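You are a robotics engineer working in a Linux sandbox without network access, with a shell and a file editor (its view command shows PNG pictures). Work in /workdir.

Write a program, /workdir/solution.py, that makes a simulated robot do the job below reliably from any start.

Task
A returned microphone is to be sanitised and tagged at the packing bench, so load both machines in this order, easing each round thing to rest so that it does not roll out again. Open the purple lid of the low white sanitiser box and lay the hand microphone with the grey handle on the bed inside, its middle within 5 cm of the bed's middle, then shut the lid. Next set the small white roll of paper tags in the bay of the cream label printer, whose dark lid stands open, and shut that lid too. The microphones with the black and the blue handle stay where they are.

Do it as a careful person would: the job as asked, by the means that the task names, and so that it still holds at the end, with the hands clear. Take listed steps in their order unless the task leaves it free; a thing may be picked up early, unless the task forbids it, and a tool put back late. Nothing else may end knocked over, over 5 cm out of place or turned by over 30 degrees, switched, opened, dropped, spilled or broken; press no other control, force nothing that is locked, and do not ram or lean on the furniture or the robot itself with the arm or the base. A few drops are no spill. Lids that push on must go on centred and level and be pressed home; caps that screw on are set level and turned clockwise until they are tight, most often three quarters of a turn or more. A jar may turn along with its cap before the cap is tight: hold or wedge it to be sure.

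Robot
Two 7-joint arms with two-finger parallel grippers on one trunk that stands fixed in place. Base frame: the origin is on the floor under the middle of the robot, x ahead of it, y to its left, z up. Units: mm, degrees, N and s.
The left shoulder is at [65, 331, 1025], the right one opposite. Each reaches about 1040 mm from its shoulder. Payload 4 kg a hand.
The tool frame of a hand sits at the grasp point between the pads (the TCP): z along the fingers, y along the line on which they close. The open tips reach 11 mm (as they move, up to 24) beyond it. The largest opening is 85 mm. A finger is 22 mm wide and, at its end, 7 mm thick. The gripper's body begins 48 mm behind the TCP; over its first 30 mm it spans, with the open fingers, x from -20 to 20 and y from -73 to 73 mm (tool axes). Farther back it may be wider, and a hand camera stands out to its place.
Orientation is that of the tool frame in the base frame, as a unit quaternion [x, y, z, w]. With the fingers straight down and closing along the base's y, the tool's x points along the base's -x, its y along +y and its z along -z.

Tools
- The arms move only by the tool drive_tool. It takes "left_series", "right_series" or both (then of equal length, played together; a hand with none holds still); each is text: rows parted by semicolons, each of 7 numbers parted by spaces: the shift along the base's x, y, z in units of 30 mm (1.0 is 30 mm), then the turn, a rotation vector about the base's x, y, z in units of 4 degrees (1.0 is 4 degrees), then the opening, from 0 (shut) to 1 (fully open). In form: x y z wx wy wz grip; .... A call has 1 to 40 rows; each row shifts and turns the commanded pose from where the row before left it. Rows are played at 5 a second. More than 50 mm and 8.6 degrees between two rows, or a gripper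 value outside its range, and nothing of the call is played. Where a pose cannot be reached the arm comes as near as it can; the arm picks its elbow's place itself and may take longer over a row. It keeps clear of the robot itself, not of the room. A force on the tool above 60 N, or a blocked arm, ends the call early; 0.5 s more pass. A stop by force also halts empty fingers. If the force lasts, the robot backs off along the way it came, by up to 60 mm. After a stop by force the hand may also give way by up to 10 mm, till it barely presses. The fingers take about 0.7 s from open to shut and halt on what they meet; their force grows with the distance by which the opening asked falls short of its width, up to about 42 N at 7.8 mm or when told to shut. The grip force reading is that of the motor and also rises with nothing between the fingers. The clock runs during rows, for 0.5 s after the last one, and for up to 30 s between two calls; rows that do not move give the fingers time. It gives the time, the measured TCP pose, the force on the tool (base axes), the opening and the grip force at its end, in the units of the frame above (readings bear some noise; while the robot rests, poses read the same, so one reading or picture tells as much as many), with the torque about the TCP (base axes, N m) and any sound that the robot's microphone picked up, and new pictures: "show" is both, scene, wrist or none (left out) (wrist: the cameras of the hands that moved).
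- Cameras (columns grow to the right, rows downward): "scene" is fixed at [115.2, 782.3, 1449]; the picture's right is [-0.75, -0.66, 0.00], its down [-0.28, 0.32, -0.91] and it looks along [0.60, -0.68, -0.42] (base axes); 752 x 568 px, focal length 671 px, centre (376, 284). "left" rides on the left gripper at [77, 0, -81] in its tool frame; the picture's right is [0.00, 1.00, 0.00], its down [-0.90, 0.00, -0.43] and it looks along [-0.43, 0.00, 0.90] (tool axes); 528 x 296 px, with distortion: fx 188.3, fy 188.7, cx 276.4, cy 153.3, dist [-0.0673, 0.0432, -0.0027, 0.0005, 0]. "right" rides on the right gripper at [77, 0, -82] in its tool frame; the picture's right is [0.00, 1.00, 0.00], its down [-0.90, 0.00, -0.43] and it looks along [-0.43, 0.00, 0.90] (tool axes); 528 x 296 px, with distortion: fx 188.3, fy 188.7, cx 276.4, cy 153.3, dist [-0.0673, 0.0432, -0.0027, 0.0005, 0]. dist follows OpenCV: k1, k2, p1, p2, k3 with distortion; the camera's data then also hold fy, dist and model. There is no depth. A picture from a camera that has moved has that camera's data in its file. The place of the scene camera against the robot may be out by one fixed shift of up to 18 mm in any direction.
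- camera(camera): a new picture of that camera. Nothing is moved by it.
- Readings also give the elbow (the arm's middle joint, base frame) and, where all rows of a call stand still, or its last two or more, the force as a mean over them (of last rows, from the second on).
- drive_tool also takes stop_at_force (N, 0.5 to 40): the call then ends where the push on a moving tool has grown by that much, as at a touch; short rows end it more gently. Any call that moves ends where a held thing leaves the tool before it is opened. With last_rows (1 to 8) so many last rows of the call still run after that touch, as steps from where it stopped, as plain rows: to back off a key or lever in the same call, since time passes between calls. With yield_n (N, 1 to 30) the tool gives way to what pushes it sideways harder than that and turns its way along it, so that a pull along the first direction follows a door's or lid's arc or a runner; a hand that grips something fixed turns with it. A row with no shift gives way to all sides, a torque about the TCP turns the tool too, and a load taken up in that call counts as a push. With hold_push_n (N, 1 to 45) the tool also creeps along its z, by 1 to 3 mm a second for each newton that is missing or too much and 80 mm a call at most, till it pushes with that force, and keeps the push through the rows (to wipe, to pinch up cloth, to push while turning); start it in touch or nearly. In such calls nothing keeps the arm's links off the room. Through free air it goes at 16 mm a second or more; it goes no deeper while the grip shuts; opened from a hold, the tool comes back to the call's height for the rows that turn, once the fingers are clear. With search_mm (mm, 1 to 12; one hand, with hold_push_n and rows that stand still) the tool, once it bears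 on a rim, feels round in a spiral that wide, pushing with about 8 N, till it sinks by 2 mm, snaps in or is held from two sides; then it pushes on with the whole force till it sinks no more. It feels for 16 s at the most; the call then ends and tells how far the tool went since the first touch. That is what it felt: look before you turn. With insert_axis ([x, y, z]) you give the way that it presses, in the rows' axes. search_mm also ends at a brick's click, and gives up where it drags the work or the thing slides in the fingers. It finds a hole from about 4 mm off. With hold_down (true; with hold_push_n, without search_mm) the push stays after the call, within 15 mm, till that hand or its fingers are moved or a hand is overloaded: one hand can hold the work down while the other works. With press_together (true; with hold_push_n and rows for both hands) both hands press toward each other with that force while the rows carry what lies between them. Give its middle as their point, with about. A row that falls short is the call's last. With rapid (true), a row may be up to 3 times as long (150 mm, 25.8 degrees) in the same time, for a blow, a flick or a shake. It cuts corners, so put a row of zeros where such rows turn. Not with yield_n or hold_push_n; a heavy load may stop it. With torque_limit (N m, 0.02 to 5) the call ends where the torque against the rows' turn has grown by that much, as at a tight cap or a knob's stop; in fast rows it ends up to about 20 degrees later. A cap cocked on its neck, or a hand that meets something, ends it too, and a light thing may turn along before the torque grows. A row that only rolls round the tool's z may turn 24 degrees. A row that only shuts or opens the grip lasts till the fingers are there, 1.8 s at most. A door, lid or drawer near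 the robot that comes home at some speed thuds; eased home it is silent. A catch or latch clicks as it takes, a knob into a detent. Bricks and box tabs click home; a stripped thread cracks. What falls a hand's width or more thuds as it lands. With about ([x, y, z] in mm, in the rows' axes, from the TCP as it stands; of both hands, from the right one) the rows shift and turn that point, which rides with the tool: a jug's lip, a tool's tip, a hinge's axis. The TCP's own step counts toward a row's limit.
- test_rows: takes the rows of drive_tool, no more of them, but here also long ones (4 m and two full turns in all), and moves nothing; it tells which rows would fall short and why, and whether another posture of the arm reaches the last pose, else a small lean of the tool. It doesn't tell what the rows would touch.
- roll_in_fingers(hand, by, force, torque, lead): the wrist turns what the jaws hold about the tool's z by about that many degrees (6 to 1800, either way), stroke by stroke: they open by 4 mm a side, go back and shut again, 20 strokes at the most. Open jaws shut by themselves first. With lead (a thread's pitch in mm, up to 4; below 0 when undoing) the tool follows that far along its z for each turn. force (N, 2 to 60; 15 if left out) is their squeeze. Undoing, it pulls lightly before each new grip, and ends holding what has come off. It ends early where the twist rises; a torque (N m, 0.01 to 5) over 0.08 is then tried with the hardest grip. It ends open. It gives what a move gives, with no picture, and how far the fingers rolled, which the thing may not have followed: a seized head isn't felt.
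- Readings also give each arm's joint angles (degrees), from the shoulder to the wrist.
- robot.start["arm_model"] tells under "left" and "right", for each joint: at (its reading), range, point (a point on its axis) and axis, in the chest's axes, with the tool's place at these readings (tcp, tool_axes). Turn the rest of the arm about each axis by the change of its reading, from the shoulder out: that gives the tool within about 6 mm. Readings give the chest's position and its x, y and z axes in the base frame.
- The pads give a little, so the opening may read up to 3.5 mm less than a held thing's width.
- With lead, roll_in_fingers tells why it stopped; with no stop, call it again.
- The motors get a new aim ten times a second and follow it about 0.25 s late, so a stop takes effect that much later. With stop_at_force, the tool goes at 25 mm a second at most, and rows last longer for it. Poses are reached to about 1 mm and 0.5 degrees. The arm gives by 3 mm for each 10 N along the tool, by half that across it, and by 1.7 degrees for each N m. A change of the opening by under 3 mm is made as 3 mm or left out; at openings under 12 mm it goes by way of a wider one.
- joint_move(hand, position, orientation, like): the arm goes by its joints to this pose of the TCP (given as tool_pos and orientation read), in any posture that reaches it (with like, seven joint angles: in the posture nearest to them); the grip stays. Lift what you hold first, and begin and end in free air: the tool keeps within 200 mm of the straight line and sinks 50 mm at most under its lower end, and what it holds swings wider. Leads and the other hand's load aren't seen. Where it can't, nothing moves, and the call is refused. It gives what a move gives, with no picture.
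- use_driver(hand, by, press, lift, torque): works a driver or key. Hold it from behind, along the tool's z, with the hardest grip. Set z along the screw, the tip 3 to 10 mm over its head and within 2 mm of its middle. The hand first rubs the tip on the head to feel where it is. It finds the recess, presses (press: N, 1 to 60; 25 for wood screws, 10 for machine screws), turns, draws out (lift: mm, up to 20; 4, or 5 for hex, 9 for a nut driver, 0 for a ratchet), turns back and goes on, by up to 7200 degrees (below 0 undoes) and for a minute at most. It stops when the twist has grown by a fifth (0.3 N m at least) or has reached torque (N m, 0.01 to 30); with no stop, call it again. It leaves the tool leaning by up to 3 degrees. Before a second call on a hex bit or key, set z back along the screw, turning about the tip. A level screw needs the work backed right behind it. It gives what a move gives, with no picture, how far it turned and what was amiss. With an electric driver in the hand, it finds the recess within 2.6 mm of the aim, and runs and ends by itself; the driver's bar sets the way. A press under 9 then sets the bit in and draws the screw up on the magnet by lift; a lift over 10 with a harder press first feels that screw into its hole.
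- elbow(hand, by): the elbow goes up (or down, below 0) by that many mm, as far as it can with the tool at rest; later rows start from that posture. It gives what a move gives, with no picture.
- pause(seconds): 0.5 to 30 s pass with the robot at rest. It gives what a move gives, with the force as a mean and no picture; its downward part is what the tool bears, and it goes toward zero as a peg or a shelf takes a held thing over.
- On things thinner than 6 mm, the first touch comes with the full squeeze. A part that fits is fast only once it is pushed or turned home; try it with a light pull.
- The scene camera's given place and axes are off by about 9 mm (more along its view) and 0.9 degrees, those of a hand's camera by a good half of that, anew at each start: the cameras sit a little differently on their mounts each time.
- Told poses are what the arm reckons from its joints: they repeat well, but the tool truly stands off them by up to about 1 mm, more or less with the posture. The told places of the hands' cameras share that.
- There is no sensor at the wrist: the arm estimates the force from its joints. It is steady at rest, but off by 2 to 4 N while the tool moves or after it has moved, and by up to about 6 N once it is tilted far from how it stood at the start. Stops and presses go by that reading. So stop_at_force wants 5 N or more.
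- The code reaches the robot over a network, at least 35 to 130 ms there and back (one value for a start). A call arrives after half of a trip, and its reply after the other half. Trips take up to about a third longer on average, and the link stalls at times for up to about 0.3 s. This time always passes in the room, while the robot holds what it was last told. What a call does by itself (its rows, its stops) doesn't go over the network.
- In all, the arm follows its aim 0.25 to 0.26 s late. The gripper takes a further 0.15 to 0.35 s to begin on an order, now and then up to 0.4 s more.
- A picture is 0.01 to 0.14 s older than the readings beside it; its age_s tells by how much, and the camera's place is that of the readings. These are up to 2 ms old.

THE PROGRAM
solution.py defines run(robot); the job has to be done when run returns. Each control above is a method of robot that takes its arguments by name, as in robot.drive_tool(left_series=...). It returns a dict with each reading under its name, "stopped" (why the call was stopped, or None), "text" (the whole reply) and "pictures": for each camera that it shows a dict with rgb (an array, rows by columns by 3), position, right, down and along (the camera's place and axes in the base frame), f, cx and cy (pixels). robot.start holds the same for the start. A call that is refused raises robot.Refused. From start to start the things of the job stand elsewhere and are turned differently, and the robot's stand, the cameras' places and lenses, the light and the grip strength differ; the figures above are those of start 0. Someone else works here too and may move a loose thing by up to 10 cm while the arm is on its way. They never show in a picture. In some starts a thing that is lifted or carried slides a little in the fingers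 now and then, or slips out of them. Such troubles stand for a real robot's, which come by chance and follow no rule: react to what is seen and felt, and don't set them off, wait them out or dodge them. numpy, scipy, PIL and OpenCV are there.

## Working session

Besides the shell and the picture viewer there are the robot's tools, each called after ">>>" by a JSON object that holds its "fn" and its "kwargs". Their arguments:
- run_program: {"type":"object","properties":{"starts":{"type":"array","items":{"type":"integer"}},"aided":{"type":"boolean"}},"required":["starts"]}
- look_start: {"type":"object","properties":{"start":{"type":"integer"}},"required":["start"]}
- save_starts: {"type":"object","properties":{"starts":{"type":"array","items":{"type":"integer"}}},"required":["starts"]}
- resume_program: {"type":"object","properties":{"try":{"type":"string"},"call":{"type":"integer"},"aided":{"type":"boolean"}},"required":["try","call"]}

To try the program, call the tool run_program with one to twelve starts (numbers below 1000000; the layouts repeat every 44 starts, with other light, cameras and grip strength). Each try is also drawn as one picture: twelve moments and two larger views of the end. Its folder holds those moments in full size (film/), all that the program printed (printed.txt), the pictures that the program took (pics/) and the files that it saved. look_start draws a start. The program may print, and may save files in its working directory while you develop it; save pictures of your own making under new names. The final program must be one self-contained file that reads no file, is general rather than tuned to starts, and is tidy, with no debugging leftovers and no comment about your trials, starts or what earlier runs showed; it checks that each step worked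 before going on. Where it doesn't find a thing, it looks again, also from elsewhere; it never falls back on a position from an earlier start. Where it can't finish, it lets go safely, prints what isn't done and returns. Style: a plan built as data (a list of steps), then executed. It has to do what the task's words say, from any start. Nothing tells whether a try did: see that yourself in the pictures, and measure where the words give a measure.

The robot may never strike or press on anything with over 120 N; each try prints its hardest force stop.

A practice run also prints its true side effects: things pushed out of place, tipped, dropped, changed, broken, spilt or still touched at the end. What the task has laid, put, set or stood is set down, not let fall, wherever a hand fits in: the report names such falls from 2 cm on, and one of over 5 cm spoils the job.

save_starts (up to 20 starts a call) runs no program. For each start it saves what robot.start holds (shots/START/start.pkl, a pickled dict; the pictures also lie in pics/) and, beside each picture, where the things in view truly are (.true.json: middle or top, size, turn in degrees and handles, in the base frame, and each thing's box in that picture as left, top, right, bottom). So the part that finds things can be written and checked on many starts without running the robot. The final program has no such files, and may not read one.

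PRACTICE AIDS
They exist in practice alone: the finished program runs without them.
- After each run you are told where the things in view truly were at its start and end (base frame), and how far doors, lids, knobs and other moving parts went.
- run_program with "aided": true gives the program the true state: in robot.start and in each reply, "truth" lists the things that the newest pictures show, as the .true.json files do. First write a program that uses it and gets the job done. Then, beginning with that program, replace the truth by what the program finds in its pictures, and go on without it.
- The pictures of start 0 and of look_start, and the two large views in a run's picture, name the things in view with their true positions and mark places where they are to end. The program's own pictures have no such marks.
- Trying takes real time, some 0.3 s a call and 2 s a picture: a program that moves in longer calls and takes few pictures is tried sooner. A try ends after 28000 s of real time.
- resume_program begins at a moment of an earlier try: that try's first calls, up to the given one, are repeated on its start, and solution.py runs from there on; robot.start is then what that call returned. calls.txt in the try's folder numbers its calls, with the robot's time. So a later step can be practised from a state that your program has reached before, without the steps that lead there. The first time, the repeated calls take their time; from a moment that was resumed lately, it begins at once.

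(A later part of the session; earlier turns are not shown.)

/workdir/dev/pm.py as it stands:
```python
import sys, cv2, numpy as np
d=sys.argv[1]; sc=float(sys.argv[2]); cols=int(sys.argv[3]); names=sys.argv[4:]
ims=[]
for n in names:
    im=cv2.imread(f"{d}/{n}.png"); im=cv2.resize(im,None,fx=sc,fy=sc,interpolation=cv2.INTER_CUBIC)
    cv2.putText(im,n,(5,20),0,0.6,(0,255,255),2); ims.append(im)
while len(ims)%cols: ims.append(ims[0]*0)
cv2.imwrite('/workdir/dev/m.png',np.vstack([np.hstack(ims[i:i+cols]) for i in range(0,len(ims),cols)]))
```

```bash
cd /workdir; ls runs/031_start3030/pics/*.png | sed -n 10,16p; python dev/pm.py runs/031_start3030/pics 0.9 2 $(ls runs/031_start3030/pics/*.png | sed -n 11,14p | xargs -n1 basename | sed 's/.png//'); cp dev/m.png dev/m1.png; python dev/pm.py runs/031_start3003/pics 0.9 3 122_right 126_right 131_right 139_right 143_right 153_right; for s in 022 021 031; do grep -l "" runs/${s}_*/printed.txt >/dev/null; done
```

```text
runs/031_start3030/pics/036_left.png
runs/031_start3030/pics/040_left.png
runs/031_start3030/pics/045_left.png
runs/031_start3030/pics/057_left.png
runs/031_start3030/pics/061_left.png
runs/031_start3030/pics/066_left.png
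runs/031_start3030/pics/070_left.png
```

View /workdir/dev/m1.png

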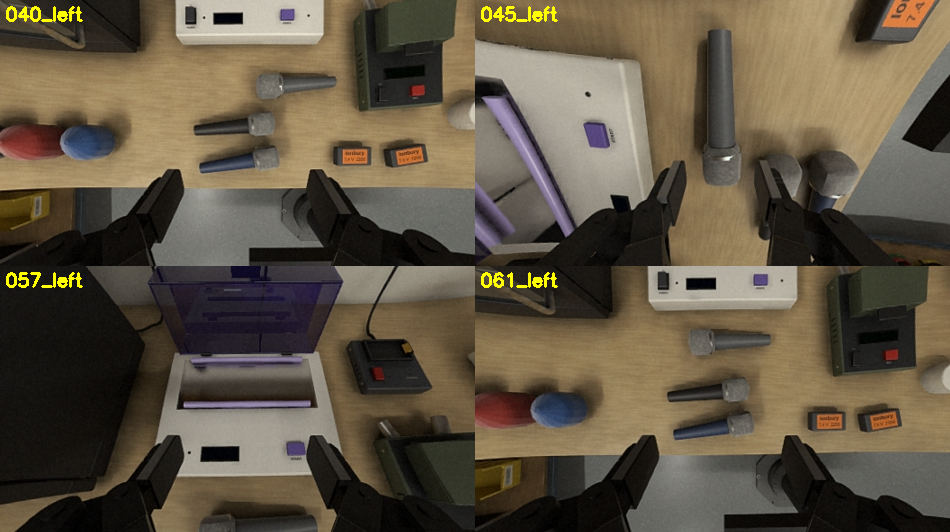

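View /workdir/dev/m.png

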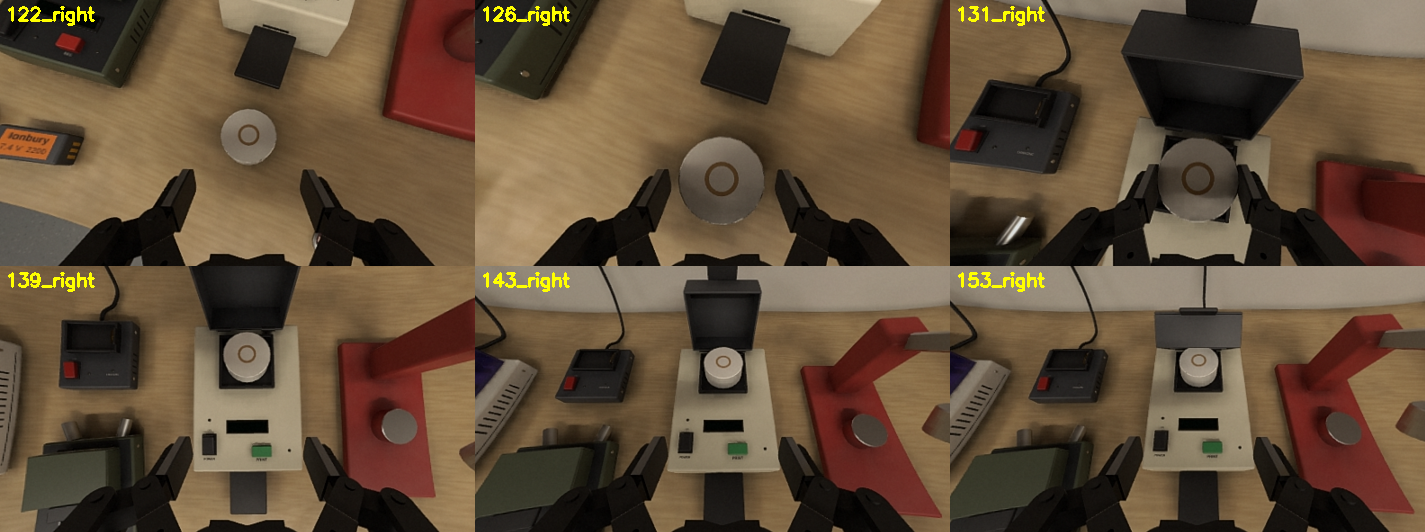

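>>> {"fn": "run_program", "kwargs": {"starts": [4014,4018,4019,4020,4022,4027,4028,4030,4031,4034,4035,4037]}}

```text
start 4014: the program ran to its end; ended at 277 s after 133 calls; force stops 0; side effects: none; picture: runs/032_start4014/film.png
truly, at the start (base frame, mm): microphone sanitiser lid middle [879.0, 410.0, 966.0], turned to -0.0 degrees (shut 0.0, open 100.0); hand microphone middle [667.0, 344.0, 902.0], turned -79.0 degrees; tag roll middle [527.0, -178.0, 895.0], turned 72.0 degrees; label printer roll bay top [900.0, -130.0, 942.0], turned -90.0 degrees; label printer lid middle [986.0, -130.0, 992.0], turned to 100.0 degrees (shut 0.0, open 100.0); battery pack middle [500.0, 200.0, 890.0], turned -90.0 degrees; battery pack middle [500.0, 90.0, 890.0], turned -80.0 degrees; hand microphone middle [490.0, 431.0, 902.0], turned -80.0 degrees; field recorder  switch middle [619.0, 160.0, 919.0], turned to -7.0 degrees (shut -7.0, open 7.0); hand microphone middle [560.0, 441.0, 902.0], turned -85.0 degrees; field recorder record key middle [626.0, 95.0, 917.0], slid to -0.0 (shut 0.0, open 3.0); uncrimped badge middle [510.0, -270.0, 883.0], turned -90.0 degrees; field recorder middle [707.0, 121.0, 904.0], turned -86.0 degrees; field recorder battery lid middle [731.0, 123.0, 936.0], turned to -0.0 degrees (shut 0.0, open 100.0); uncrimped badge middle [510.0, -340.0, 883.0], turned -90.0 degrees
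truly, at the end (base frame, mm): microphone sanitiser lid middle [879.0, 410.0, 966.0], turned to -0.0 degrees (shut 0.0, open 100.0); tag roll middle [899.0, -130.0, 957.0], turned 62.0 degrees; label printer roll bay top [900.0, -130.0, 942.0], turned -90.0 degrees; label printer lid middle [897.0, -130.0, 971.0], turned to -0.0 degrees (shut 0.0, open 100.0); battery pack middle [500.0, 200.0, 890.0], turned -90.0 degrees; uncrimped badge middle [510.0, -270.0, 883.0], turned -90.0 degrees; uncrimped badge middle [510.0, -340.0, 883.0], turned -90.0 degrees; hand microphone middle [490.0, 431.0, 902.0], turned -80.0 degrees; field recorder  switch middle [619.0, 160.0, 919.0], turned to -7.0 degrees (shut -7.0, open 7.0); battery pack middle [500.0, 90.0, 890.0], turned -80.0 degrees; uncrimped badge middle [510.0, -410.0, 883.0], turned -90.0 degrees; badge press lever middle [758.0, -370.0, 1120.0], turned to -42.0 degrees (shut -42.0, open 0.0); hand microphone middle [560.0, 441.0, 902.0], turned -85.0 degrees; field recorder record key middle [626.0, 95.0, 917.0], slid to -0.0 (shut 0.0, open 3.0); field recorder battery lid middle [731.0, 123.0, 936.0], turned to -0.0 degrees (shut 0.0, open 100.0); field recorder middle [707.0, 121.0, 904.0], turned -86.0 degrees
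truly, parts that move: microphone sanitiser lid turns from 0 (shut) to 100 (open) degrees: -0 at the start, -0 to 98.1 on the way, -0 at the end; label printer lid turns from 0 (shut) to 100 (open) degrees: 100 at the start, -0 to 100 on the way, -0 at the end; field recorder  switch turns from -7 (shut) to 7 (open) degrees: -7 at the start, -7 to -7 on the way, -7 at the end; field recorder record key slides from 0 (shut) to 3 (open) mm: -0 at the start, -0 to -0 on the way, -0 at the end; field recorder battery lid turns from 0 (shut) to 100 (open) degrees: -0 at the start, -0 to -0 on the way, -0 at the end; badge press lever turns from -42 (shut) to 0 (open) degrees: -42 at the start, -42 to -42 on the way, -42 at the end; microphone sanitiser start key slides from 0 (shut) to 3 (open) mm: -0 at the start, -0 to -0 on the way, -0 at the end; microphone sanitiser power switch turns from -7 (shut) to 7 (open) degrees: -7 at the start, -7 to -7 on the way, -7 at the end
Both machines are loaded and shut.

start 4018: the program ran to its end; ended at 276 s after 133 calls; force stops 0; side effects: none; picture: runs/032_start4018/film.png
truly, at the start (base frame, mm): microphone sanitiser lid middle [879.0, 410.0, 966.0], turned to -0.0 degrees (shut 0.0, open 100.0); hand microphone middle [648.0, 557.0, 902.0], turned -90.0 degrees; tag roll middle [594.0, -99.0, 895.0], turned 103.0 degrees; label printer roll bay top [900.0, -130.0, 942.0], turned -90.0 degrees; label printer lid middle [986.0, -130.0, 992.0], turned to 100.0 degrees (shut 0.0, open 100.0); battery pack middle [500.0, 200.0, 890.0], turned -90.0 degrees; battery pack middle [500.0, 90.0, 890.0], turned -80.0 degrees; hand microphone middle [490.0, 431.0, 902.0], turned -80.0 degrees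; field recorder  switch middle [619.0, 160.0, 919.0], turned to -7.0 degrees (shut -7.0, open 7.0); uncrimped badge middle [510.0, -270.0, 883.0], turned -90.0 degrees; hand microphone middle [560.0, 441.0, 902.0], turned -85.0 degrees; field recorder record key middle [626.0, 95.0, 917.0], slid to -0.0 (shut 0.0, open 3.0); uncrimped badge middle [510.0, -340.0, 883.0], turned -90.0 degrees; field recorder middle [707.0, 121.0, 904.0], turned -86.0 degrees; field recorder battery lid middle [731.0, 123.0, 936.0], turned to -0.0 degrees (shut 0.0, open 100.0)
truly, at the end (base frame, mm): microphone sanitiser lid middle [879.0, 410.0, 966.0], turned to -0.0 degrees (shut 0.0, open 100.0); tag roll middle [899.0, -127.0, 957.0], turned 93.0 degrees; label printer roll bay top [900.0, -130.0, 942.0], turned -90.0 degrees; label printer lid middle [897.0, -130.0, 971.0], turned to -0.0 degrees (shut 0.0, open 100.0); battery pack middle [500.0, 200.0, 890.0], turned -90.0 degrees; uncrimped badge middle [510.0, -270.0, 883.0], turned -90.0 degrees; uncrimped badge middle [510.0, -340.0, 883.0], turned -90.0 degrees; hand microphone middle [490.0, 431.0, 902.0], turned -80.0 degrees; field recorder  switch middle [619.0, 160.0, 919.0], turned to -7.0 degrees (shut -7.0, open 7.0); battery pack middle [500.0, 90.0, 890.0], turned -80.0 degrees; uncrimped badge middle [510.0, -410.0, 883.0], turned -90.0 degrees; badge press lever middle [758.0, -370.0, 1120.0], turned to -42.0 degrees (shut -42.0, open 0.0); hand microphone middle [560.0, 441.0, 902.0], turned -85.0 degrees; field recorder record key middle [626.0, 95.0, 917.0], slid to -0.0 (shut 0.0, open 3.0); field recorder middle [707.0, 121.0, 904.0], turned -86.0 degrees; field recorder battery lid middle [731.0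, 123.0, 936.0], turned to -0.0 degrees (shut 0.0, open 100.0)
truly, parts that move: microphone sanitiser lid turns from 0 (shut) to 100 (open) degrees: -0 at the start, -0 to 96.7 on the way, -0 at the end; label printer lid turns from 0 (shut) to 100 (open) degrees: 100 at the start, -0 to 100 on the way, -0 at the end; field recorder  switch turns from -7 (shut) to 7 (open) degrees: -7 at the start, -7 to -7 on the way, -7 at the end; field recorder record key slides from 0 (shut) to 3 (open) mm: -0 at the start, -0 to -0 on the way, -0 at the end; field recorder battery lid turns from 0 (shut) to 100 (open) degrees: -0 at the start, -0 to -0 on the way, -0 at the end; badge press lever turns from -42 (shut) to 0 (open) degrees: -42 at the start, -42 to -42 on the way, -42 at the end; microphone sanitiser start key slides from 0 (shut) to 3 (open) mm: -0 at the start, -0 to -0 on the way, -0 at the end; microphone sanitiser power switch turns from -7 (shut) to 7 (open) degrees: -7 at the start, -7 to -7 on the way, -7 at the end
Both machines are loaded and shut.

start 4019: the program ran to its end; ended at 272 s after 133 calls; force stops 0; side effects: none; picture: runs/032_start4019/film.png
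truly, at the start (base frame, mm): microphone sanitiser lid middle [879.0, 410.0, 966.0], turned to -0.0 degrees (shut 0.0, open 100.0); hand microphone middle [670.0, 501.0, 902.0], turned -107.0 degrees; tag roll middle [591.0, -38.0, 895.0], turned -24.0 degrees; label printer roll bay top [900.0, -130.0, 942.0], turned -90.0 degrees; label printer lid middle [986.0, -130.0, 992.0], turned to 100.0 degrees (shut 0.0, open 100.0); hand microphone middle [490.0, 431.0, 902.0], turned -80.0 degrees; battery pack middle [500.0, 200.0, 890.0], turned -90.0 degrees; battery pack middle [500.0, 90.0, 890.0], turned -80.0 degrees; hand microphone middle [560.0, 441.0, 902.0], turned -85.0 degrees; uncrimped badge middle [510.0, -270.0, 883.0], turned -90.0 degrees; field recorder  switch middle [619.0, 160.0, 919.0], turned to -7.0 degrees (shut -7.0, open 7.0); field recorder record key middle [626.0, 95.0, 917.0], slid to -0.0 (shut 0.0, open 3.0); uncrimped badge middle [510.0, -340.0, 883.0], turned -90.0 degrees
truly, at the end (base frame, mm): microphone sanitiser lid middle [879.0, 410.0, 966.0], turned to -0.0 degrees (shut 0.0, open 100.0); tag roll middle [900.0, -128.0, 957.0], turned -44.0 degrees; label printer roll bay top [900.0, -130.0, 942.0], turned -90.0 degrees; label printer lid middle [897.0, -130.0, 971.0], turned to -0.0 degrees (shut 0.0, open 100.0); battery pack middle [500.0, 200.0, 890.0], turned -90.0 degrees; uncrimped badge middle [510.0, -270.0, 883.0], turned -90.0 degrees; uncrimped badge middle [510.0, -340.0, 883.0], turned -90.0 degrees; hand microphone middle [490.0, 431.0, 902.0], turned -80.0 degrees; field recorder  switch middle [619.0, 160.0, 919.0], turned to -7.0 degrees (shut -7.0, open 7.0); battery pack middle [500.0, 90.0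, 890.0], turned -80.0 degrees; uncrimped badge middle [510.0, -410.0, 883.0], turned -90.0 degrees; badge press lever middle [758.0, -370.0, 1120.0], turned to -42.0 degrees (shut -42.0, open 0.0); hand microphone middle [560.0, 441.0, 902.0], turned -85.0 degrees; field recorder record key middle [626.0, 95.0, 917.0], slid to -0.0 (shut 0.0, open 3.0); field recorder battery lid middle [731.0, 123.0, 936.0], turned to -0.0 degrees (shut 0.0, open 100.0); field recorder middle [707.0, 121.0, 904.0], turned -86.0 degrees
truly, parts that move: microphone sanitiser lid turns from 0 (shut) to 100 (open) degrees: -0 at the start, -0 to 96.5 on the way, -0 at the end; label printer lid turns from 0 (shut) to 100 (open) degrees: 100 at the start, -0 to 100 on the way, -0 at the end; field recorder  switch turns from -7 (shut) to 7 (open) degrees: -7 at the start, -7 to -7 on the way, -7 at the end; field recorder record key slides from 0 (shut) to 3 (open) mm: -0 at the start, -0 to -0 on the way, -0 at the end; field recorder battery lid turns from 0 (shut) to 100 (open) degrees: -0 at the start, -0 to -0 on the way, -0 at the end; badge press lever turns from -42 (shut) to 0 (open) degrees: -42 at the start, -42 to -42 on the way, -42 at the end; microphone sanitiser start key slides from 0 (shut) to 3 (open) mm: -0 at the start, -0 to -0 on the way, -0 at the end; microphone sanitiser power switch turns from -7 (shut) to 7 (open) degrees: -7 at the start, -7 to -7 on the way, -7 at the end
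Both machines are loaded and shut.

start 4020: the program ran to its end; ended at 275 s after 133 calls; force stops 0; side effects: none; picture: runs/032_start4020/film.png
truly, at the start (base frame, mm): microphone sanitiser lid middle [879.0, 410.0, 966.0], turned to -0.0 degrees (shut 0.0, open 100.0); hand microphone middle [661.0, 434.0, 902.0], turned 99.0 degrees; tag roll middle [580.0, -136.0, 895.0], turned -173.0 degrees; label printer roll bay top [900.0, -130.0, 942.0], turned -90.0 degrees; label printer lid middle [986.0, -130.0, 992.0], turned to 100.0 degrees (shut 0.0, open 100.0); uncrimped badge middle [510.0, -270.0, 883.0], turned -90.0 degrees; battery pack middle [500.0, 90.0, 890.0], turned -80.0 degrees; foam windscreen middle [530.0, 720.0, 912.0]; uncrimped badge middle [510.0, -340.0, 883.0], turned -90.0 degrees; hand microphone middle [490.0, 431.0, 902.0], turned -80.0 degrees; field recorder record key middle [626.0, 95.0, 917.0], slid to -0.0 (shut 0.0, open 3.0); uncrimped badge middle [510.0, -410.0, 883.0], turned -90.0 degrees; hand microphone middle [560.0, 441.0, 902.0], turned -85.0 degrees; battery pack middle [500.0, 200.0, 890.0], turned -90.0 degrees
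truly, at the end (base frame, mm): microphone sanitiser lid middle [879.0, 410.0, 966.0], turned to -0.0 degrees (shut 0.0, open 100.0); tag roll middle [900.0, -129.0, 957.0], turned 177.0 degrees; label printer roll bay top [900.0, -130.0, 942.0], turned -90.0 degrees; label printer lid middle [897.0, -130.0, 971.0], turned to -0.0 degrees (shut 0.0, open 100.0); battery pack middle [500.0, 200.0, 890.0], turned -90.0 degrees; uncrimped badge middle [510.0, -270.0, 883.0], turned -90.0 degrees; uncrimped badge middle [510.0, -340.0, 883.0], turned -90.0 degrees; hand microphone middle [490.0, 431.0, 902.0], turned -80.0 degrees; field recorder  switch middle [619.0, 160.0, 919.0], turned to -7.0 degrees (shut -7.0, open 7.0); battery pack middle [500.0, 90.0, 890.0], turned -80.0 degrees; badge press lever middle [758.0, -370.0, 1120.0], turned to -42.0 degrees (shut -42.0, open 0.0); uncrimped badge middle [510.0, -410.0, 883.0], turned -90.0 degrees; hand microphone middle [560.0, 441.0, 902.0], turned -85.0 degrees; field recorder record key middle [626.0, 95.0, 917.0], slid to -0.0 (shut 0.0, open 3.0); field recorder battery lid middle [731.0, 123.0, 936.0], turned to -0.0 degrees (shut 0.0, open 100.0); field recorder middle [707.0, 121.0, 904.0], turned -86.0 degrees
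truly, parts that move: microphone sanitiser lid turns from 0 (shut) to 100 (open) degrees: -0 at the start, -0 to 97 on the way, -0 at the end; label printer lid turns from 0 (shut) to 100 (open) degrees: 100 at the start, -0 to 100 on the way, -0 at the end; field recorder record key slides from 0 (shut) to 3 (open) mm: -0 at the start, -0 to -0 on the way, -0 at the end; field recorder  switch turns from -7 (shut) to 7 (open) degrees: -7 at the start, -7 to -7 on the way, -7 at the end; field recorder battery lid turns from 0 (shut) to 100 (open) degrees: -0 at the start, -0 to -0 on the way, -0 at the end; badge press lever turns from -42 (shut) to 0 (open) degrees: -42 at the start, -42 to -42 on the way, -42 at the end; microphone sanitiser start key slides from 0 (shut) to 3 (open) mm: -0 at the start, -0 to -0 on the way, -0 at the end; microphone sanitiser power switch turns from -7 (shut) to 7 (open) degrees: -7 at the start, -7 to -7 on the way, -7 at the end
Both machines are loaded and shut.

start 4022: the program ran to its end; ended at 277 s after 133 calls; force stops 0; side effects: none; picture: runs/032_start4022/film.png
truly, at the start (base frame, mm): microphone sanitiser lid middle [879.0, 410.0, 966.0], turned to -0.0 degrees (shut 0.0, open 100.0); hand microphone middle [644.0, 504.0, 902.0], turned -104.0 degrees; tag roll middle [527.0, -160.0, 895.0], turned -109.0 degrees; label printer roll bay top [900.0, -130.0, 942.0], turned -90.0 degrees; label printer lid middle [986.0, -130.0, 992.0], turned to 100.0 degrees (shut 0.0, open 100.0); battery pack middle [500.0, 90.0, 890.0], turned -80.0 degrees; uncrimped badge middle [510.0, -270.0, 883.0], turned -90.0 degrees; foam windscreen middle [530.0, 720.0, 912.0]; uncrimped badge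 middle [510.0, -340.0, 883.0], turned -90.0 degrees; hand microphone middle [490.0, 431.0, 902.0], turned -80.0 degrees; field recorder record key middle [626.0, 95.0, 917.0], slid to -0.0 (shut 0.0, open 3.0); battery pack middle [500.0, 200.0, 890.0], turned -90.0 degrees; field recorder  switch middle [619.0, 160.0, 919.0], turned to -7.0 degrees (shut -7.0, open 7.0); hand microphone middle [560.0, 441.0, 902.0], turned -85.0 degrees
truly, at the end (base frame, mm): microphone sanitiser lid middle [879.0, 410.0, 966.0], turned to -0.0 degrees (shut 0.0, open 100.0); tag roll middle [900.0, -130.0, 957.0], turned -119.0 degrees; label printer roll bay top [900.0, -130.0, 942.0], turned -90.0 degrees; label printer lid middle [897.0, -130.0, 971.0], turned to -0.0 degrees (shut 0.0, open 100.0); battery pack middle [500.0, 200.0, 890.0], turned -90.0 degrees; uncrimped badge middle [510.0, -270.0, 883.0], turned -90.0 degrees; uncrimped badge middle [510.0, -340.0, 883.0], turned -90.0 degrees; hand microphone middle [490.0, 431.0, 902.0], turned -80.0 degrees; field recorder  switch middle [619.0, 160.0, 919.0], turned to -7.0 degrees (shut -7.0, open 7.0); battery pack middle [500.0, 90.0, 890.0], turned -80.0 degrees; uncrimped badge middle [510.0, -410.0, 883.0], turned -90.0 degrees; badge press lever middle [758.0, -370.0, 1120.0], turned to -42.0 degrees (shut -42.0, open 0.0); hand microphone middle [560.0, 441.0, 902.0], turned -85.0 degrees; field recorder record key middle [626.0, 95.0, 917.0], slid to -0.0 (shut 0.0, open 3.0); field recorder battery lid middle [731.0, 123.0, 936.0], turned to -0.0 degrees (shut 0.0, open 100.0); field recorder middle [707.0, 121.0, 904.0], turned -86.0 degrees
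truly, parts that move: microphone sanitiser lid turns from 0 (shut) to 100 (open) degrees: -0 at the start, -0 to 97.2 on the way, -0 at the end; label printer lid turns from 0 (shut) to 100 (open) degrees: 100 at the start, -0 to 100 on the way, -0 at the end; field recorder record key slides from 0 (shut) to 3 (open) mm: -0 at the start, -0 to -0 on the way, -0 at the end; field recorder  switch turns from -7 (shut) to 7 (open) degrees: -7 at the start, -7 to -7 on the way, -7 at the end; field recorder battery lid turns from 0 (shut) to 100 (open) degrees: -0 at the start, -0 to -0 on the way, -0 at the end; badge press lever turns from -42 (shut) to 0 (open) degrees: -42 at the start, -42 to -42 on the way, -42 at the end; microphone sanitiser start key slides from 0 (shut) to 3 (open) mm: -0 at the start, -0 to -0 on the way, -0 at the end; microphone sanitiser power switch turns from -7 (shut) to 7 (open) degrees: -7 at the start, -7 to -7 on the way, -7 at the end
Both machines are loaded and shut.

start 4027: the program ran to its end; ended at 277 s after 133 calls; force stops 0; side effects: none; picture: runs/032_start4027/film.png
truly, at the start (base frame, mm): microphone sanitiser lid middle [879.0, 410.0, 966.0], turned to -0.0 degrees (shut 0.0, open 100.0); hand microphone middle [652.0, 485.0, 902.0], turned -81.0 degrees; tag roll middle [563.0, -177.0, 895.0], turned -41.0 degrees; label printer roll bay top [900.0, -130.0, 942.0], turned -90.0 degrees; label printer lid middle [986.0, -130.0, 992.0], turned to 100.0 degrees (shut 0.0, open 100.0); battery pack middle [500.0, 200.0, 890.0], turned -90.0 degrees; hand microphone middle [490.0, 431.0, 902.0], turned -80.0 degrees; battery pack middle [500.0, 90.0, 890.0], turned -80.0 degrees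; uncrimped badge middle [510.0, -270.0, 883.0], turned -90.0 degrees; hand microphone middle [560.0, 441.0, 902.0], turned -85.0 degrees; field recorder  switch middle [619.0, 160.0, 919.0], turned to -7.0 degrees (shut -7.0, open 7.0); field recorder record key middle [626.0, 95.0, 917.0], slid to -0.0 (shut 0.0, open 3.0); uncrimped badge middle [510.0, -340.0, 883.0], turned -90.0 degrees; uncrimped badge middle [510.0, -410.0, 883.0], turned -90.0 degrees; field recorder middle [707.0, 121.0, 904.0], turned -86.0 degrees
truly, at the end (base frame, mm): microphone sanitiser lid middle [879.0, 410.0, 966.0], turned to -0.0 degrees (shut 0.0, open 100.0); tag roll middle [900.0, -131.0, 957.0], turned -54.0 degrees; label printer roll bay top [900.0, -130.0, 942.0], turned -90.0 degrees; label printer lid middle [897.0, -130.0, 971.0], turned to -0.0 degrees (shut 0.0, open 100.0); battery pack middle [500.0, 200.0, 890.0], turned -90.0 degrees; uncrimped badge middle [510.0, -270.0, 883.0], turned -90.0 degrees; uncrimped badge middle [510.0, -340.0, 883.0], turned -90.0 degrees; hand microphone middle [490.0, 431.0, 902.0], turned -80.0 degrees; field recorder  switch middle [619.0, 160.0, 919.0], turned to -7.0 degrees (shut -7.0, open 7.0); battery pack middle [500.0, 90.0, 890.0], turned -80.0 degrees; uncrimped badge middle [510.0, -410.0, 883.0], turned -90.0 degrees; badge press lever middle [758.0, -370.0, 1120.0], turned to -42.0 degrees (shut -42.0, open 0.0); hand microphone middle [560.0, 441.0, 902.0], turned -85.0 degrees; field recorder record key middle [626.0, 95.0, 917.0], slid to -0.0 (shut 0.0, open 3.0); field recorder battery lid middle [731.0, 123.0, 936.0], turned to -0.0 degrees (shut 0.0, open 100.0); field recorder middle [707.0, 121.0,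 904.0], turned -86.0 degrees
truly, parts that move: microphone sanitiser lid turns from 0 (shut) to 100 (open) degrees: -0 at the start, -0 to 98.5 on the way, -0 at the end; label printer lid turns from 0 (shut) to 100 (open) degrees: 100 at the start, -0 to 100 on the way, -0 at the end; field recorder  switch turns from -7 (shut) to 7 (open) degrees: -7 at the start, -7 to -7 on the way, -7 at the end; field recorder record key slides from 0 (shut) to 3 (open) mm: -0 at the start, -0 to -0 on the way, -0 at the end; field recorder battery lid turns from 0 (shut) to 100 (open) degrees: -0 at the start, -0 to -0 on the way, -0 at the end; badge press lever turns from -42 (shut) to 0 (open) degrees: -42 at the start, -42 to -42 on the way, -42 at the end; microphone sanitiser start key slides from 0 (shut) to 3 (open) mm: -0 at the start, -0 to -0 on the way, -0 at the end; microphone sanitiser power switch turns from -7 (shut) to 7 (open) degrees: -7 at the start, -7 to -7 on the way, -7 at the end
Both machines are loaded and shut.

start 4028: the program ran to its end; ended at 279 s after 133 calls; force stops 0; side effects: none; picture: runs/032_start4028/film.png
truly, at the start (base frame, mm): microphone sanitiser lid middle [879.0, 410.0, 966.0], turned to -0.0 degrees (shut 0.0, open 100.0); hand microphone middle [660.0, 437.0, 902.0], turned 72.0 degrees; tag roll middle [546.0, -177.0, 895.0], turned 19.0 degrees; label printer roll bay top [900.0, -130.0, 942.0], turned -90.0 degrees; label printer lid middle [986.0, -130.0, 992.0], turned to 100.0 degrees (shut 0.0, open 100.0); battery pack middle [500.0, 200.0, 890.0], turned -90.0 degrees; battery pack middle [500.0, 90.0, 890.0], turned -80.0 degrees; hand microphone middle [490.0, 431.0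, 902.0], turned -80.0 degrees; field recorder  switch middle [619.0, 160.0, 919.0], turned to -7.0 degrees (shut -7.0, open 7.0); uncrimped badge middle [510.0, -270.0, 883.0], turned -90.0 degrees; hand microphone middle [560.0, 441.0, 902.0], turned -85.0 degrees; field recorder record key middle [626.0, 95.0, 917.0], slid to -0.0 (shut 0.0, open 3.0); uncrimped badge middle [510.0, -340.0, 883.0], turned -90.0 degrees; field recorder middle [707.0, 121.0, 904.0], turned -86.0 degrees; field recorder battery lid middle [731.0, 123.0, 936.0], turned to -0.0 degrees (shut 0.0, open 100.0); uncrimped badge middle [510.0, -410.0, 883.0], turned -90.0 degrees
truly, at the end (base frame, mm): microphone sanitiser lid middle [879.0, 410.0, 966.0], turned to -0.0 degrees (shut 0.0, open 100.0); tag roll middle [899.0, -129.0, 957.0], turned 9.0 degrees; label printer roll bay top [900.0, -130.0, 942.0], turned -90.0 degrees; label printer lid middle [897.0, -130.0, 971.0], turned to -0.0 degrees (shut 0.0, open 100.0); battery pack middle [500.0, 200.0, 890.0], turned -90.0 degrees; uncrimped badge middle [510.0, -270.0, 883.0], turned -90.0 degrees; uncrimped badge middle [510.0, -340.0, 883.0], turned -90.0 degrees; hand microphone middle [490.0, 431.0, 902.0], turned -80.0 degrees; field recorder  switch middle [619.0, 160.0, 919.0], turned to -7.0 degrees (shut -7.0, open 7.0); battery pack middle [500.0, 90.0, 890.0], turned -80.0 degrees; uncrimped badge middle [510.0, -410.0, 883.0], turned -90.0 degrees; badge press lever middle [758.0, -370.0, 1120.0], turned to -42.0 degrees (shut -42.0, open 0.0); hand microphone middle [560.0, 441.0, 902.0], turned -85.0 degrees; field recorder record key middle [626.0, 95.0, 917.0], slid to -0.0 (shut 0.0, open 3.0); field recorder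 battery lid middle [731.0, 123.0, 936.0], turned to -0.0 degrees (shut 0.0, open 100.0); field recorder middle [707.0, 121.0, 904.0], turned -86.0 degrees
truly, parts that move: microphone sanitiser lid turns from 0 (shut) to 100 (open) degrees: -0 at the start, -0 to 98.6 on the way, -0 at the end; label printer lid turns from 0 (shut) to 100 (open) degrees: 100 at the start, -0 to 100 on the way, -0 at the end; field recorder  switch turns from -7 (shut) to 7 (open) degrees: -7 at the start, -7 to -7 on the way, -7 at the end; field recorder record key slides from 0 (shut) to 3 (open) mm: -0 at the start, -0 to -0 on the way, -0 at the end; field recorder battery lid turns from 0 (shut) to 100 (open) degrees: -0 at the start, -0 to -0 on the way, -0 at the end; badge press lever turns from -42 (shut) to 0 (open) degrees: -42 at the start, -42 to -42 on the way, -42 at the end; microphone sanitiser start key slides from 0 (shut) to 3 (open) mm: -0 at the start, -0 to -0 on the way, -0 at the end; microphone sanitiser power switch turns from -7 (shut) to 7 (open) degrees: -7 at the start, -7 to -7 on the way, -7 at the end
Both machines are loaded and shut.

start 4030: the program ran to its end; ended at 303 s after 154 calls; force stops 0; side effects: none; picture: runs/032_start4030/film.png
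truly, at the start (base frame, mm): microphone sanitiser lid middle [879.0, 410.0, 966.0], turned to -0.0 degrees (shut 0.0, open 100.0); hand microphone middle [670.0, 352.0, 902.0], turned -104.0 degrees; tag roll middle [535.0, -48.0, 895.0], turned 111.0 degrees; label printer roll bay top [900.0, -130.0, 942.0], turned -90.0 degrees; label printer lid middle [986.0, -130.0, 992.0], turned to 100.0 degrees (shut 0.0, open 100.0); battery pack middle [500.0, 90.0, 890.0], turned -80.0 degrees; uncrimped badge middle [510.0, -270.0, 883.0], turned -90.0 degrees; field recorder record key middle [626.0, 95.0, 917.0], slid to -0.0 (shut 0.0, open 3.0); foam windscreen middle [530.0, 720.0, 912.0]; uncrimped badge middle [510.0, -340.0, 883.0], turned -90.0 degrees; battery pack middle [500.0, 200.0, 890.0], turned -90.0 degrees; field recorder  switch middle [619.0, 160.0, 919.0], turned to -7.0 degrees (shut -7.0, open 7.0); hand microphone middle [490.0, 431.0, 902.0], turned -80.0 degrees
truly, at the end (base frame, mm): microphone sanitiser lid middle [879.0, 410.0, 966.0], turned to -0.0 degrees (shut 0.0, open 100.0); tag roll middle [900.0, -130.0, 957.0], turned 76.0 degrees; label printer roll bay top [900.0, -130.0, 942.0], turned -90.0 degrees; label printer lid middle [897.0, -130.0, 971.0], turned to -0.0 degrees (shut 0.0, open 100.0); battery pack middle [500.0, 200.0, 890.0], turned -90.0 degrees; uncrimped badge middle [510.0, -270.0, 883.0], turned -90.0 degrees; uncrimped badge middle [510.0, -340.0, 883.0], turned -90.0 degrees; hand microphone middle [490.0, 431.0, 902.0], turned -80.0 degrees; field recorder  switch middle [619.0, 160.0, 919.0], turned to -7.0 degrees (shut -7.0, open 7.0); battery pack middle [500.0, 90.0, 890.0], turned -80.0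 degrees; uncrimped badge middle [510.0, -410.0, 883.0], turned -90.0 degrees; badge press lever middle [758.0, -370.0, 1120.0], turned to -42.0 degrees (shut -42.0, open 0.0); hand microphone middle [560.0, 441.0, 902.0], turned -85.0 degrees; field recorder record key middle [626.0, 95.0, 917.0], slid to -0.0 (shut 0.0, open 3.0); field recorder middle [707.0, 121.0, 904.0], turned -86.0 degrees; field recorder battery lid middle [731.0, 123.0, 936.0], turned to -0.0 degrees (shut 0.0, open 100.0)
truly, parts that move: microphone sanitiser lid turns from 0 (shut) to 100 (open) degrees: -0 at the start, -0 to 96.9 on the way, -0 at the end; label printer lid turns from 0 (shut) to 100 (open) degrees: 100 at the start, -0 to 100 on the way, -0 at the end; field recorder record key slides from 0 (shut) to 3 (open) mm: -0 at the start, -0 to -0 on the way, -0 at the end; field recorder  switch turns from -7 (shut) to 7 (open) degrees: -7 at the start, -7 to -7 on the way, -7 at the end; field recorder battery lid turns from 0 (shut) to 100 (open) degrees: -0 at the start, -0 to -0 on the way, -0 at the end; badge press lever turns from -42 (shut) to 0 (open) degrees: -42 at the start, -42 to -42 on the way, -42 at the end; microphone sanitiser start key slides from 0 (shut) to 3 (open) mm: -0 at the start, -0 to -0 on the way, -0 at the end; microphone sanitiser power switch turns from -7 (shut) to 7 (open) degrees: -7 at the start, -7 to -7 on the way, -7 at the end
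Could not set the tag roll in the bay: the tag roll is no longer where it was seen.
Both machines are loaded and shut.

start 4031: the program ran to its end; ended at 277 s after 133 calls; force stops 0; side effects: none; picture: runs/032_start4031/film.png
truly, at the start (base frame, mm): microphone sanitiser lid middle [879.0, 410.0, 966.0], turned to -0.0 degrees (shut 0.0, open 100.0); hand microphone middle [630.0, 451.0, 902.0], turned -90.0 degrees; tag roll middle [543.0, -149.0, 895.0], turned 31.0 degrees; label printer roll bay top [900.0, -130.0, 942.0], turned -90.0 degrees; label printer lid middle [986.0, -130.0, 992.0], turned to 100.0 degrees (shut 0.0, open 100.0); battery pack middle [500.0, 90.0, 890.0], turned -80.0 degrees; foam windscreen middle [530.0, 720.0, 912.0]; field recorder record key middle [626.0, 95.0, 917.0], slid to -0.0 (shut 0.0, open 3.0); uncrimped badge middle [510.0, -270.0, 883.0], turned -90.0 degrees; battery pack middle [500.0, 200.0, 890.0], turned -90.0 degrees; hand microphone middle [490.0, 431.0, 902.0], turned -80.0 degrees; field recorder  switch middle [619.0, 160.0, 919.0], turned to -7.0 degrees (shut -7.0, open 7.0); foam windscreen middle [530.0, 810.0, 912.0]; uncrimped badge middle [510.0, -340.0, 883.0], turned -90.0 degrees; hand microphone middle [560.0, 441.0, 902.0], turned -85.0 degrees
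truly, at the end (base frame, mm): microphone sanitiser lid middle [879.0, 410.0, 966.0], turned to -0.0 degrees (shut 0.0, open 100.0); tag roll middle [900.0, -130.0, 957.0], turned 21.0 degrees; label printer roll bay top [900.0, -130.0, 942.0], turned -90.0 degrees; label printer lid middle [897.0, -130.0, 971.0], turned to -0.0 degrees (shut 0.0, open 100.0); battery pack middle [500.0, 200.0, 890.0], turned -90.0 degrees; uncrimped badge middle [510.0, -270.0, 883.0], turned -90.0 degrees; uncrimped badge middle [510.0, -340.0, 883.0], turned -90.0 degrees; hand microphone middle [490.0, 431.0, 902.0], turned -80.0 degrees; field recorder  switch middle [619.0, 160.0, 919.0], turned to -7.0 degrees (shut -7.0, open 7.0); battery pack middle [500.0, 90.0, 890.0], turned -80.0 degrees; uncrimped badge middle [510.0, -410.0, 883.0], turned -90.0 degrees; badge press lever middle [758.0, -370.0, 1120.0], turned to -42.0 degrees (shut -42.0, open 0.0); hand microphone middle [560.0, 441.0, 902.0], turned -85.0 degrees; field recorder record key middle [626.0, 95.0, 917.0], slid to -0.0 (shut 0.0, open 3.0); field recorder middle [707.0, 121.0, 904.0], turned -86.0 degrees; field recorder battery lid middle [731.0, 123.0, 936.0], turned to -0.0 degrees (shut 0.0, open 100.0)
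truly, parts that move: microphone sanitiser lid turns from 0 (shut) to 100 (open) degrees: -0 at the start, -0 to 96.8 on the way, -0 at the end; label printer lid turns from 0 (shut) to 100 (open) degrees: 100 at the start, -0 to 100 on the way, -0 at the end; field recorder record key slides from 0 (shut) to 3 (open) mm: -0 at the start, -0 to -0 on the way, -0 at the end; field recorder  switch turns from -7 (shut) to 7 (open) degrees: -7 at the start, -7 to -7 on the way, -7 at the end; field recorder battery lid turns from 0 (shut) to 100 (open) degrees: -0 at the start, -0 to -0 on the way, -0 at the end; badge press lever turns from -42 (shut) to 0 (open) degrees: -42 at the start, -42 to -42 on the way, -42 at the end; microphone sanitiser start key slides from 0 (shut) to 3 (open) mm: -0 at the start, -0 to -0 on the way, -0 at the end; microphone sanitiser power switch turns from -7 (shut) to 7 (open) degrees: -7 at the start, -7 to -7 on the way, -7 at the end
Both machines are loaded and shut.

start 4034: the program ran to its end; ended at 278 s after 133 calls; force stops 0; side effects: none; picture: runs/032_start4034/film.png
truly, at the start (base frame, mm): microphone sanitiser lid middle [879.0, 410.0, 966.0], turned to -0.0 degrees (shut 0.0, open 100.0); hand microphone middle [630.0, 451.0, 902.0], turned -90.0 degrees; tag roll middle [576.0, -74.0, 895.0], turned -129.0 degrees; label printer roll bay top [900.0, -130.0, 942.0], turned -90.0 degrees; label printer lid middle [986.0, -130.0, 992.0], turned to 100.0 degrees (shut 0.0, open 100.0); battery pack middle [500.0, 200.0, 890.0], turned -90.0 degrees; hand microphone middle [490.0, 431.0, 902.0], turned -80.0 degrees; battery pack middle [500.0, 90.0, 890.0], turned -80.0 degrees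; hand microphone middle [560.0, 441.0, 902.0], turned -85.0 degrees; uncrimped badge middle [510.0, -270.0, 883.0], turned -90.0 degrees; field recorder  switch middle [619.0, 160.0, 919.0], turned to -7.0 degrees (shut -7.0, open 7.0); field recorder record key middle [626.0, 95.0, 917.0], slid to -0.0 (shut 0.0, open 3.0); uncrimped badge middle [510.0, -340.0, 883.0], turned -90.0 degrees
truly, at the end (base frame, mm): microphone sanitiser lid middle [879.0, 410.0, 966.0], turned to -0.0 degrees (shut 0.0, open 100.0); tag roll middle [900.0, -129.0, 957.0], turned -149.0 degrees; label printer roll bay top [900.0, -130.0, 942.0], turned -90.0 degrees; label printer lid middle [897.0, -130.0, 971.0], turned to -0.0 degrees (shut 0.0, open 100.0); battery pack middle [500.0, 200.0, 890.0], turned -90.0 degrees; uncrimped badge middle [510.0, -270.0, 883.0], turned -90.0 degrees; uncrimped badge middle [510.0, -340.0, 883.0], turned -90.0 degrees; hand microphone middle [490.0, 431.0, 902.0], turned -80.0 degrees; field recorder  switch middle [619.0, 160.0, 919.0], turned to -7.0 degrees (shut -7.0, open 7.0); battery pack middle [500.0, 90.0, 890.0], turned -80.0 degrees; uncrimped badge middle [510.0, -410.0, 883.0], turned -90.0 degrees; badge press lever middle [758.0, -370.0, 1120.0], turned to -42.0 degrees (shut -42.0, open 0.0); hand microphone middle [560.0, 441.0, 902.0], turned -85.0 degrees; field recorder record key middle [626.0, 95.0, 917.0], slid to -0.0 (shut 0.0, open 3.0); field recorder battery lid middle [731.0, 123.0, 936.0], turned to -0.0 degrees (shut 0.0, open 100.0); field recorder middle [707.0, 121.0, 904.0], turned -86.0 degrees
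truly, parts that move: microphone sanitiser lid turns from 0 (shut) to 100 (open) degrees: -0 at the start, -0 to 97.3 on the way, -0 at the end; label printer lid turns from 0 (shut) to 100 (open) degrees: 100 at the start, -0 to 100 on the way, -0 at the end; field recorder  switch turns from -7 (shut) to 7 (open) degrees: -7 at the start, -7 to -7 on the way, -7 at the end; field recorder record key slides from 0 (shut) to 3 (open) mm: -0 at the start, -0 to -0 on the way, -0 at the end; field recorder battery lid turns from 0 (shut) to 100 (open) degrees: -0 at the start, -0 to -0 on the way, -0 at the end; badge press lever turns from -42 (shut) to 0 (open) degrees: -42 at the start, -42 to -42 on the way, -42 at the end; microphone sanitiser start key slides from 0 (shut) to 3 (open) mm: -0 at the start, -0 to -0 on the way, -0 at the end; microphone sanitiser power switch turns from -7 (shut) to 7 (open) degrees: -7 at the start, -7 to -7 on the way, -7 at the end
Both machines are loaded and shut.

start 4035: the program ran to its end; ended at 318 s after 153 calls; force stops 0; side effects: none; picture: runs/032_start4035/film.png
truly, at the start (base frame, mm): microphone sanitiser lid middle [879.0, 460.0, 966.0], turned to -0.0 degrees (shut 0.0, open 100.0); hand microphone middle [669.0, 503.0, 902.0], turned 77.0 degrees; tag roll middle [611.0, -129.0, 895.0], turned -96.0 degrees; label printer roll bay top [900.0, -80.0, 942.0], turned -90.0 degrees; label printer lid middle [986.0, -80.0, 992.0], turned to 100.0 degrees (shut 0.0, open 100.0); hand microphone middle [490.0, 481.0, 902.0], turned -80.0 degrees; battery pack middle [500.0, 250.0, 890.0], turned -90.0 degrees; hand microphone middle [560.0, 491.0, 902.0], turned -85.0 degrees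; field recorder  switch middle [619.0, 210.0, 919.0], turned to -7.0 degrees (shut -7.0, open 7.0); uncrimped badge middle [510.0, -220.0, 883.0], turned -90.0 degrees; battery pack middle [500.0, 140.0, 890.0], turned -80.0 degrees; field recorder record key middle [626.0, 145.0, 917.0], slid to -0.0 (shut 0.0, open 3.0); uncrimped badge middle [510.0, -290.0, 883.0], turned -90.0 degrees; microphone sanitiser start key middle [765.0, 390.0, 922.0], slid to -0.0 (shut 0.0, open 3.0); field recorder middle [707.0, 171.0, 904.0], turned -86.0 degrees; field recorder battery lid middle [731.0, 173.0, 936.0], turned to -0.0 degrees (shut 0.0, open 100.0)
truly, at the end (base frame, mm): microphone sanitiser lid middle [879.0, 460.0, 966.0], turned to -0.0 degrees (shut 0.0, open 100.0); tag roll middle [900.0, -80.0, 957.0], turned -95.0 degrees; label printer roll bay top [900.0, -80.0, 942.0], turned -90.0 degrees; label printer lid middle [897.0, -80.0, 971.0], turned to -0.0 degrees (shut 0.0, open 100.0); battery pack middle [500.0, 250.0, 890.0], turned -90.0 degrees; uncrimped badge middle [510.0, -220.0, 883.0], turned -90.0 degrees; uncrimped badge middle [510.0, -290.0, 883.0], turned -90.0 degrees; battery pack middle [500.0, 140.0, 890.0], turned -80.0 degrees; field recorder  switch middle [619.0, 210.0, 919.0], turned to -7.0 degrees (shut -7.0, open 7.0); uncrimped badge middle [510.0, -360.0, 883.0], turned -90.0 degrees; badge press lever middle [758.0, -320.0, 1120.0], turned to -42.0 degrees (shut -42.0, open 0.0); field recorder record key middle [626.0, 145.0, 917.0], slid to -0.0 (shut 0.0, open 3.0); hand microphone middle [490.0, 481.0, 902.0], turned -80.0 degrees; hand microphone middle [560.0, 491.0, 902.0], turned -85.0 degrees; field recorder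 middle [707.0, 171.0, 904.0], turned -86.0 degrees; field recorder battery lid middle [731.0, 173.0, 936.0], turned to -0.0 degrees (shut 0.0, open 100.0)
truly, parts that move: microphone sanitiser lid turns from 0 (shut) to 100 (open) degrees: -0 at the start, -0 to 97.3 on the way, -0 at the end; label printer lid turns from 0 (shut) to 100 (open) degrees: 100 at the start, -0 to 100 on the way, -0 at the end; field recorder  switch turns from -7 (shut) to 7 (open) degrees: -7 at the start, -7 to -7 on the way, -7 at the end; field recorder record key slides from 0 (shut) to 3 (open) mm: -0 at the start, -0 to -0 on the way, -0 at the end; microphone sanitiser start key slides from 0 (shut) to 3 (open) mm: -0 at the start, -0 to -0 on the way, -0 at the end; field recorder battery lid turns from 0 (shut) to 100 (open) degrees: -0 at the start, -0 to -0 on the way, -0 at the end; badge press lever turns from -42 (shut) to 0 (open) degrees: -42 at the start, -42 to -42 on the way, -42 at the end; microphone sanitiser power switch turns from -7 (shut) to 7 (open) degrees: -7 at the start, -7 to -7 on the way, -7 at the end
Could not lay the grey microphone on the bed: it slipped out of the left hand.
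Both machines are loaded and shut.

start 4037: the program ran to its end; ended at 286 s after 133 calls; force stops 0; side effects: none; picture: runs/032_start4037/film.png
truly, at the start (base frame, mm): microphone sanitiser lid middle [879.0, 410.0, 966.0], turned to -0.0 degrees (shut 0.0, open 100.0); hand microphone middle [615.0, 291.0, 902.0], turned 3.0 degrees; tag roll middle [539.0, -59.0, 895.0], turned 24.0 degrees; label printer roll bay top [900.0, -130.0, 942.0], turned -90.0 degrees; label printer lid middle [986.0, -130.0, 992.0], turned to 100.0 degrees (shut 0.0, open 100.0); battery pack middle [500.0, 90.0, 890.0], turned -80.0 degrees; uncrimped badge middle [510.0, -270.0, 883.0], turned -90.0 degrees; battery pack middle [500.0, 200.0, 890.0], turned -90.0 degrees; uncrimped badge middle [510.0, -340.0, 883.0], turned -90.0 degrees; hand microphone middle [490.0, 431.0, 902.0], turned -80.0 degrees; field recorder record key middle [626.0, 95.0, 917.0], slid to -0.0 (shut 0.0, open 3.0); field recorder  switch middle [619.0, 160.0, 919.0], turned to -7.0 degrees (shut -7.0, open 7.0)
truly, at the end (base frame, mm): microphone sanitiser lid middle [879.0, 410.0, 966.0], turned to -0.0 degrees (shut 0.0, open 100.0); tag roll middle [899.0, -131.0, 957.0], turned 3.0 degrees; label printer roll bay top [900.0, -130.0, 942.0], turned -90.0 degrees; label printer lid middle [897.0, -130.0, 971.0], turned to -0.0 degrees (shut 0.0, open 100.0); battery pack middle [500.0, 200.0, 890.0], turned -90.0 degrees; uncrimped badge middle [510.0, -270.0, 883.0], turned -90.0 degrees; uncrimped badge middle [510.0, -340.0, 883.0], turned -90.0 degrees; hand microphone middle [490.0, 431.0, 902.0], turned -80.0 degrees; field recorder  switch middle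 [619.0, 160.0, 919.0], turned to -7.0 degrees (shut -7.0, open 7.0); battery pack middle [500.0, 90.0, 890.0], turned -80.0 degrees; uncrimped badge middle [510.0, -410.0, 883.0], turned -90.0 degrees; badge press lever middle [758.0, -370.0, 1120.0], turned to -42.0 degrees (shut -42.0, open 0.0); hand microphone middle [560.0, 441.0, 902.0], turned -85.0 degrees; field recorder record key middle [626.0, 95.0, 917.0], slid to -0.0 (shut 0.0, open 3.0); field recorder battery lid middle [731.0, 123.0, 936.0], turned to -0.0 degrees (shut 0.0, open 100.0); field recorder middle [707.0, 121.0, 904.0], turned -86.0 degrees
truly, parts that move: microphone sanitiser lid turns from 0 (shut) to 100 (open) degrees: -0 at the start, -0 to 96.4 on the way, -0 at the end; label printer lid turns from 0 (shut) to 100 (open) degrees: 100 at the start, -0 to 100 on the way, -0 at the end; field recorder record key slides from 0 (shut) to 3 (open) mm: -0 at the start, -0 to -0 on the way, -0 at the end; field recorder  switch turns from -7 (shut) to 7 (open) degrees: -7 at the start, -7 to -7 on the way, -7 at the end; field recorder battery lid turns from 0 (shut) to 100 (open) degrees: -0 at the start, -0 to -0 on the way, -0 at the end; badge press lever turns from -42 (shut) to 0 (open) degrees: -42 at the start, -42 to -42 on the way, -42 at the end; microphone sanitiser start key slides from 0 (shut) to 3 (open) mm: -0 at the start, -0 to -0 on the way, -0 at the end; microphone sanitiser power switch turns from -7 (shut) to 7 (open) degrees: -7 at the start, -7 to -7 on the way, -7 at the end
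Both machines are loaded and shut.
```

```bash
cd /workdir/dev; python check.py 032; cd ..; cmp solution.py dev/final_v2.py && cmp solution.py runs/032_start4037/solution.py && echo same; grep -n "open(\|truth\|pickle\|import \|print(" solution.py; grep -n -i "#.*\(start [0-9]\|trial\|run [0-9]\|debug\)" solution.py; grep -h Could runs/03[12]_*/printed.txt | sort | uniq -c
```

```text
4014; grey microphone 5 mm off (view -2); tag roll 6 mm off (view -3)
4018; grey microphone 9 mm off (view -2); tag roll 2 mm off (view -2)
4019; grey microphone 3 mm off (view -3); tag roll 2 mm off (view -3)
4020; grey microphone 5 mm off (view -2); tag roll 1 mm off (view -3)
4022; grey microphone 4 mm off (view -4); tag roll 7 mm off (view -3)
4027; grey microphone 2 mm off (view -4); tag roll 5 mm off (view -3)
4028; grey microphone 3 mm off (view -2); tag roll 7 mm off (view -3)
4030; grey microphone 1 mm off (view -2); tag roll 1 mm off (view -3)
4031; grey microphone 2 mm off (view -2); tag roll 8 mm off (view -3)
4034; grey microphone 6 mm off (view -2); tag roll 3 mm off (view -3)
4035; grey microphone 11 mm off (view -2); tag roll 5 mm off (view -3)
4037; grey microphone 8 mm off (view -2); tag roll 10 mm off (view -3)
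same
9:from contextlib import suppress
10:from dataclasses import dataclass, replace
11:from functools import cache
12:from itertools import product
13:from typing import Callable, NamedTuple
15:import cv2
16:import numpy as np
17:from scipy.optimize import least_squares
18:from scipy.spatial.transform import Rotation
1108:            print(f"Could not {step.words}: {trouble}.")
1113:                print("Not done: " + "; ".join(step.words for step in PLAN[index:]) + ".")
1118:    print("Both machines are loaded and shut.")
      1 Could not lay the grey microphone on the bed: it slipped out of the left hand.
      1 Could not lay the grey microphone on the bed: the fingers met something on the way down.
      3 Could not lay the grey microphone on the bed: the grey microphone is no longer where it was seen.
      2 Could not set the tag roll in the bay: it slipped out of the right hand.
      2 Could not set the tag roll in the bay: the tag roll is no longer where it was seen.
```

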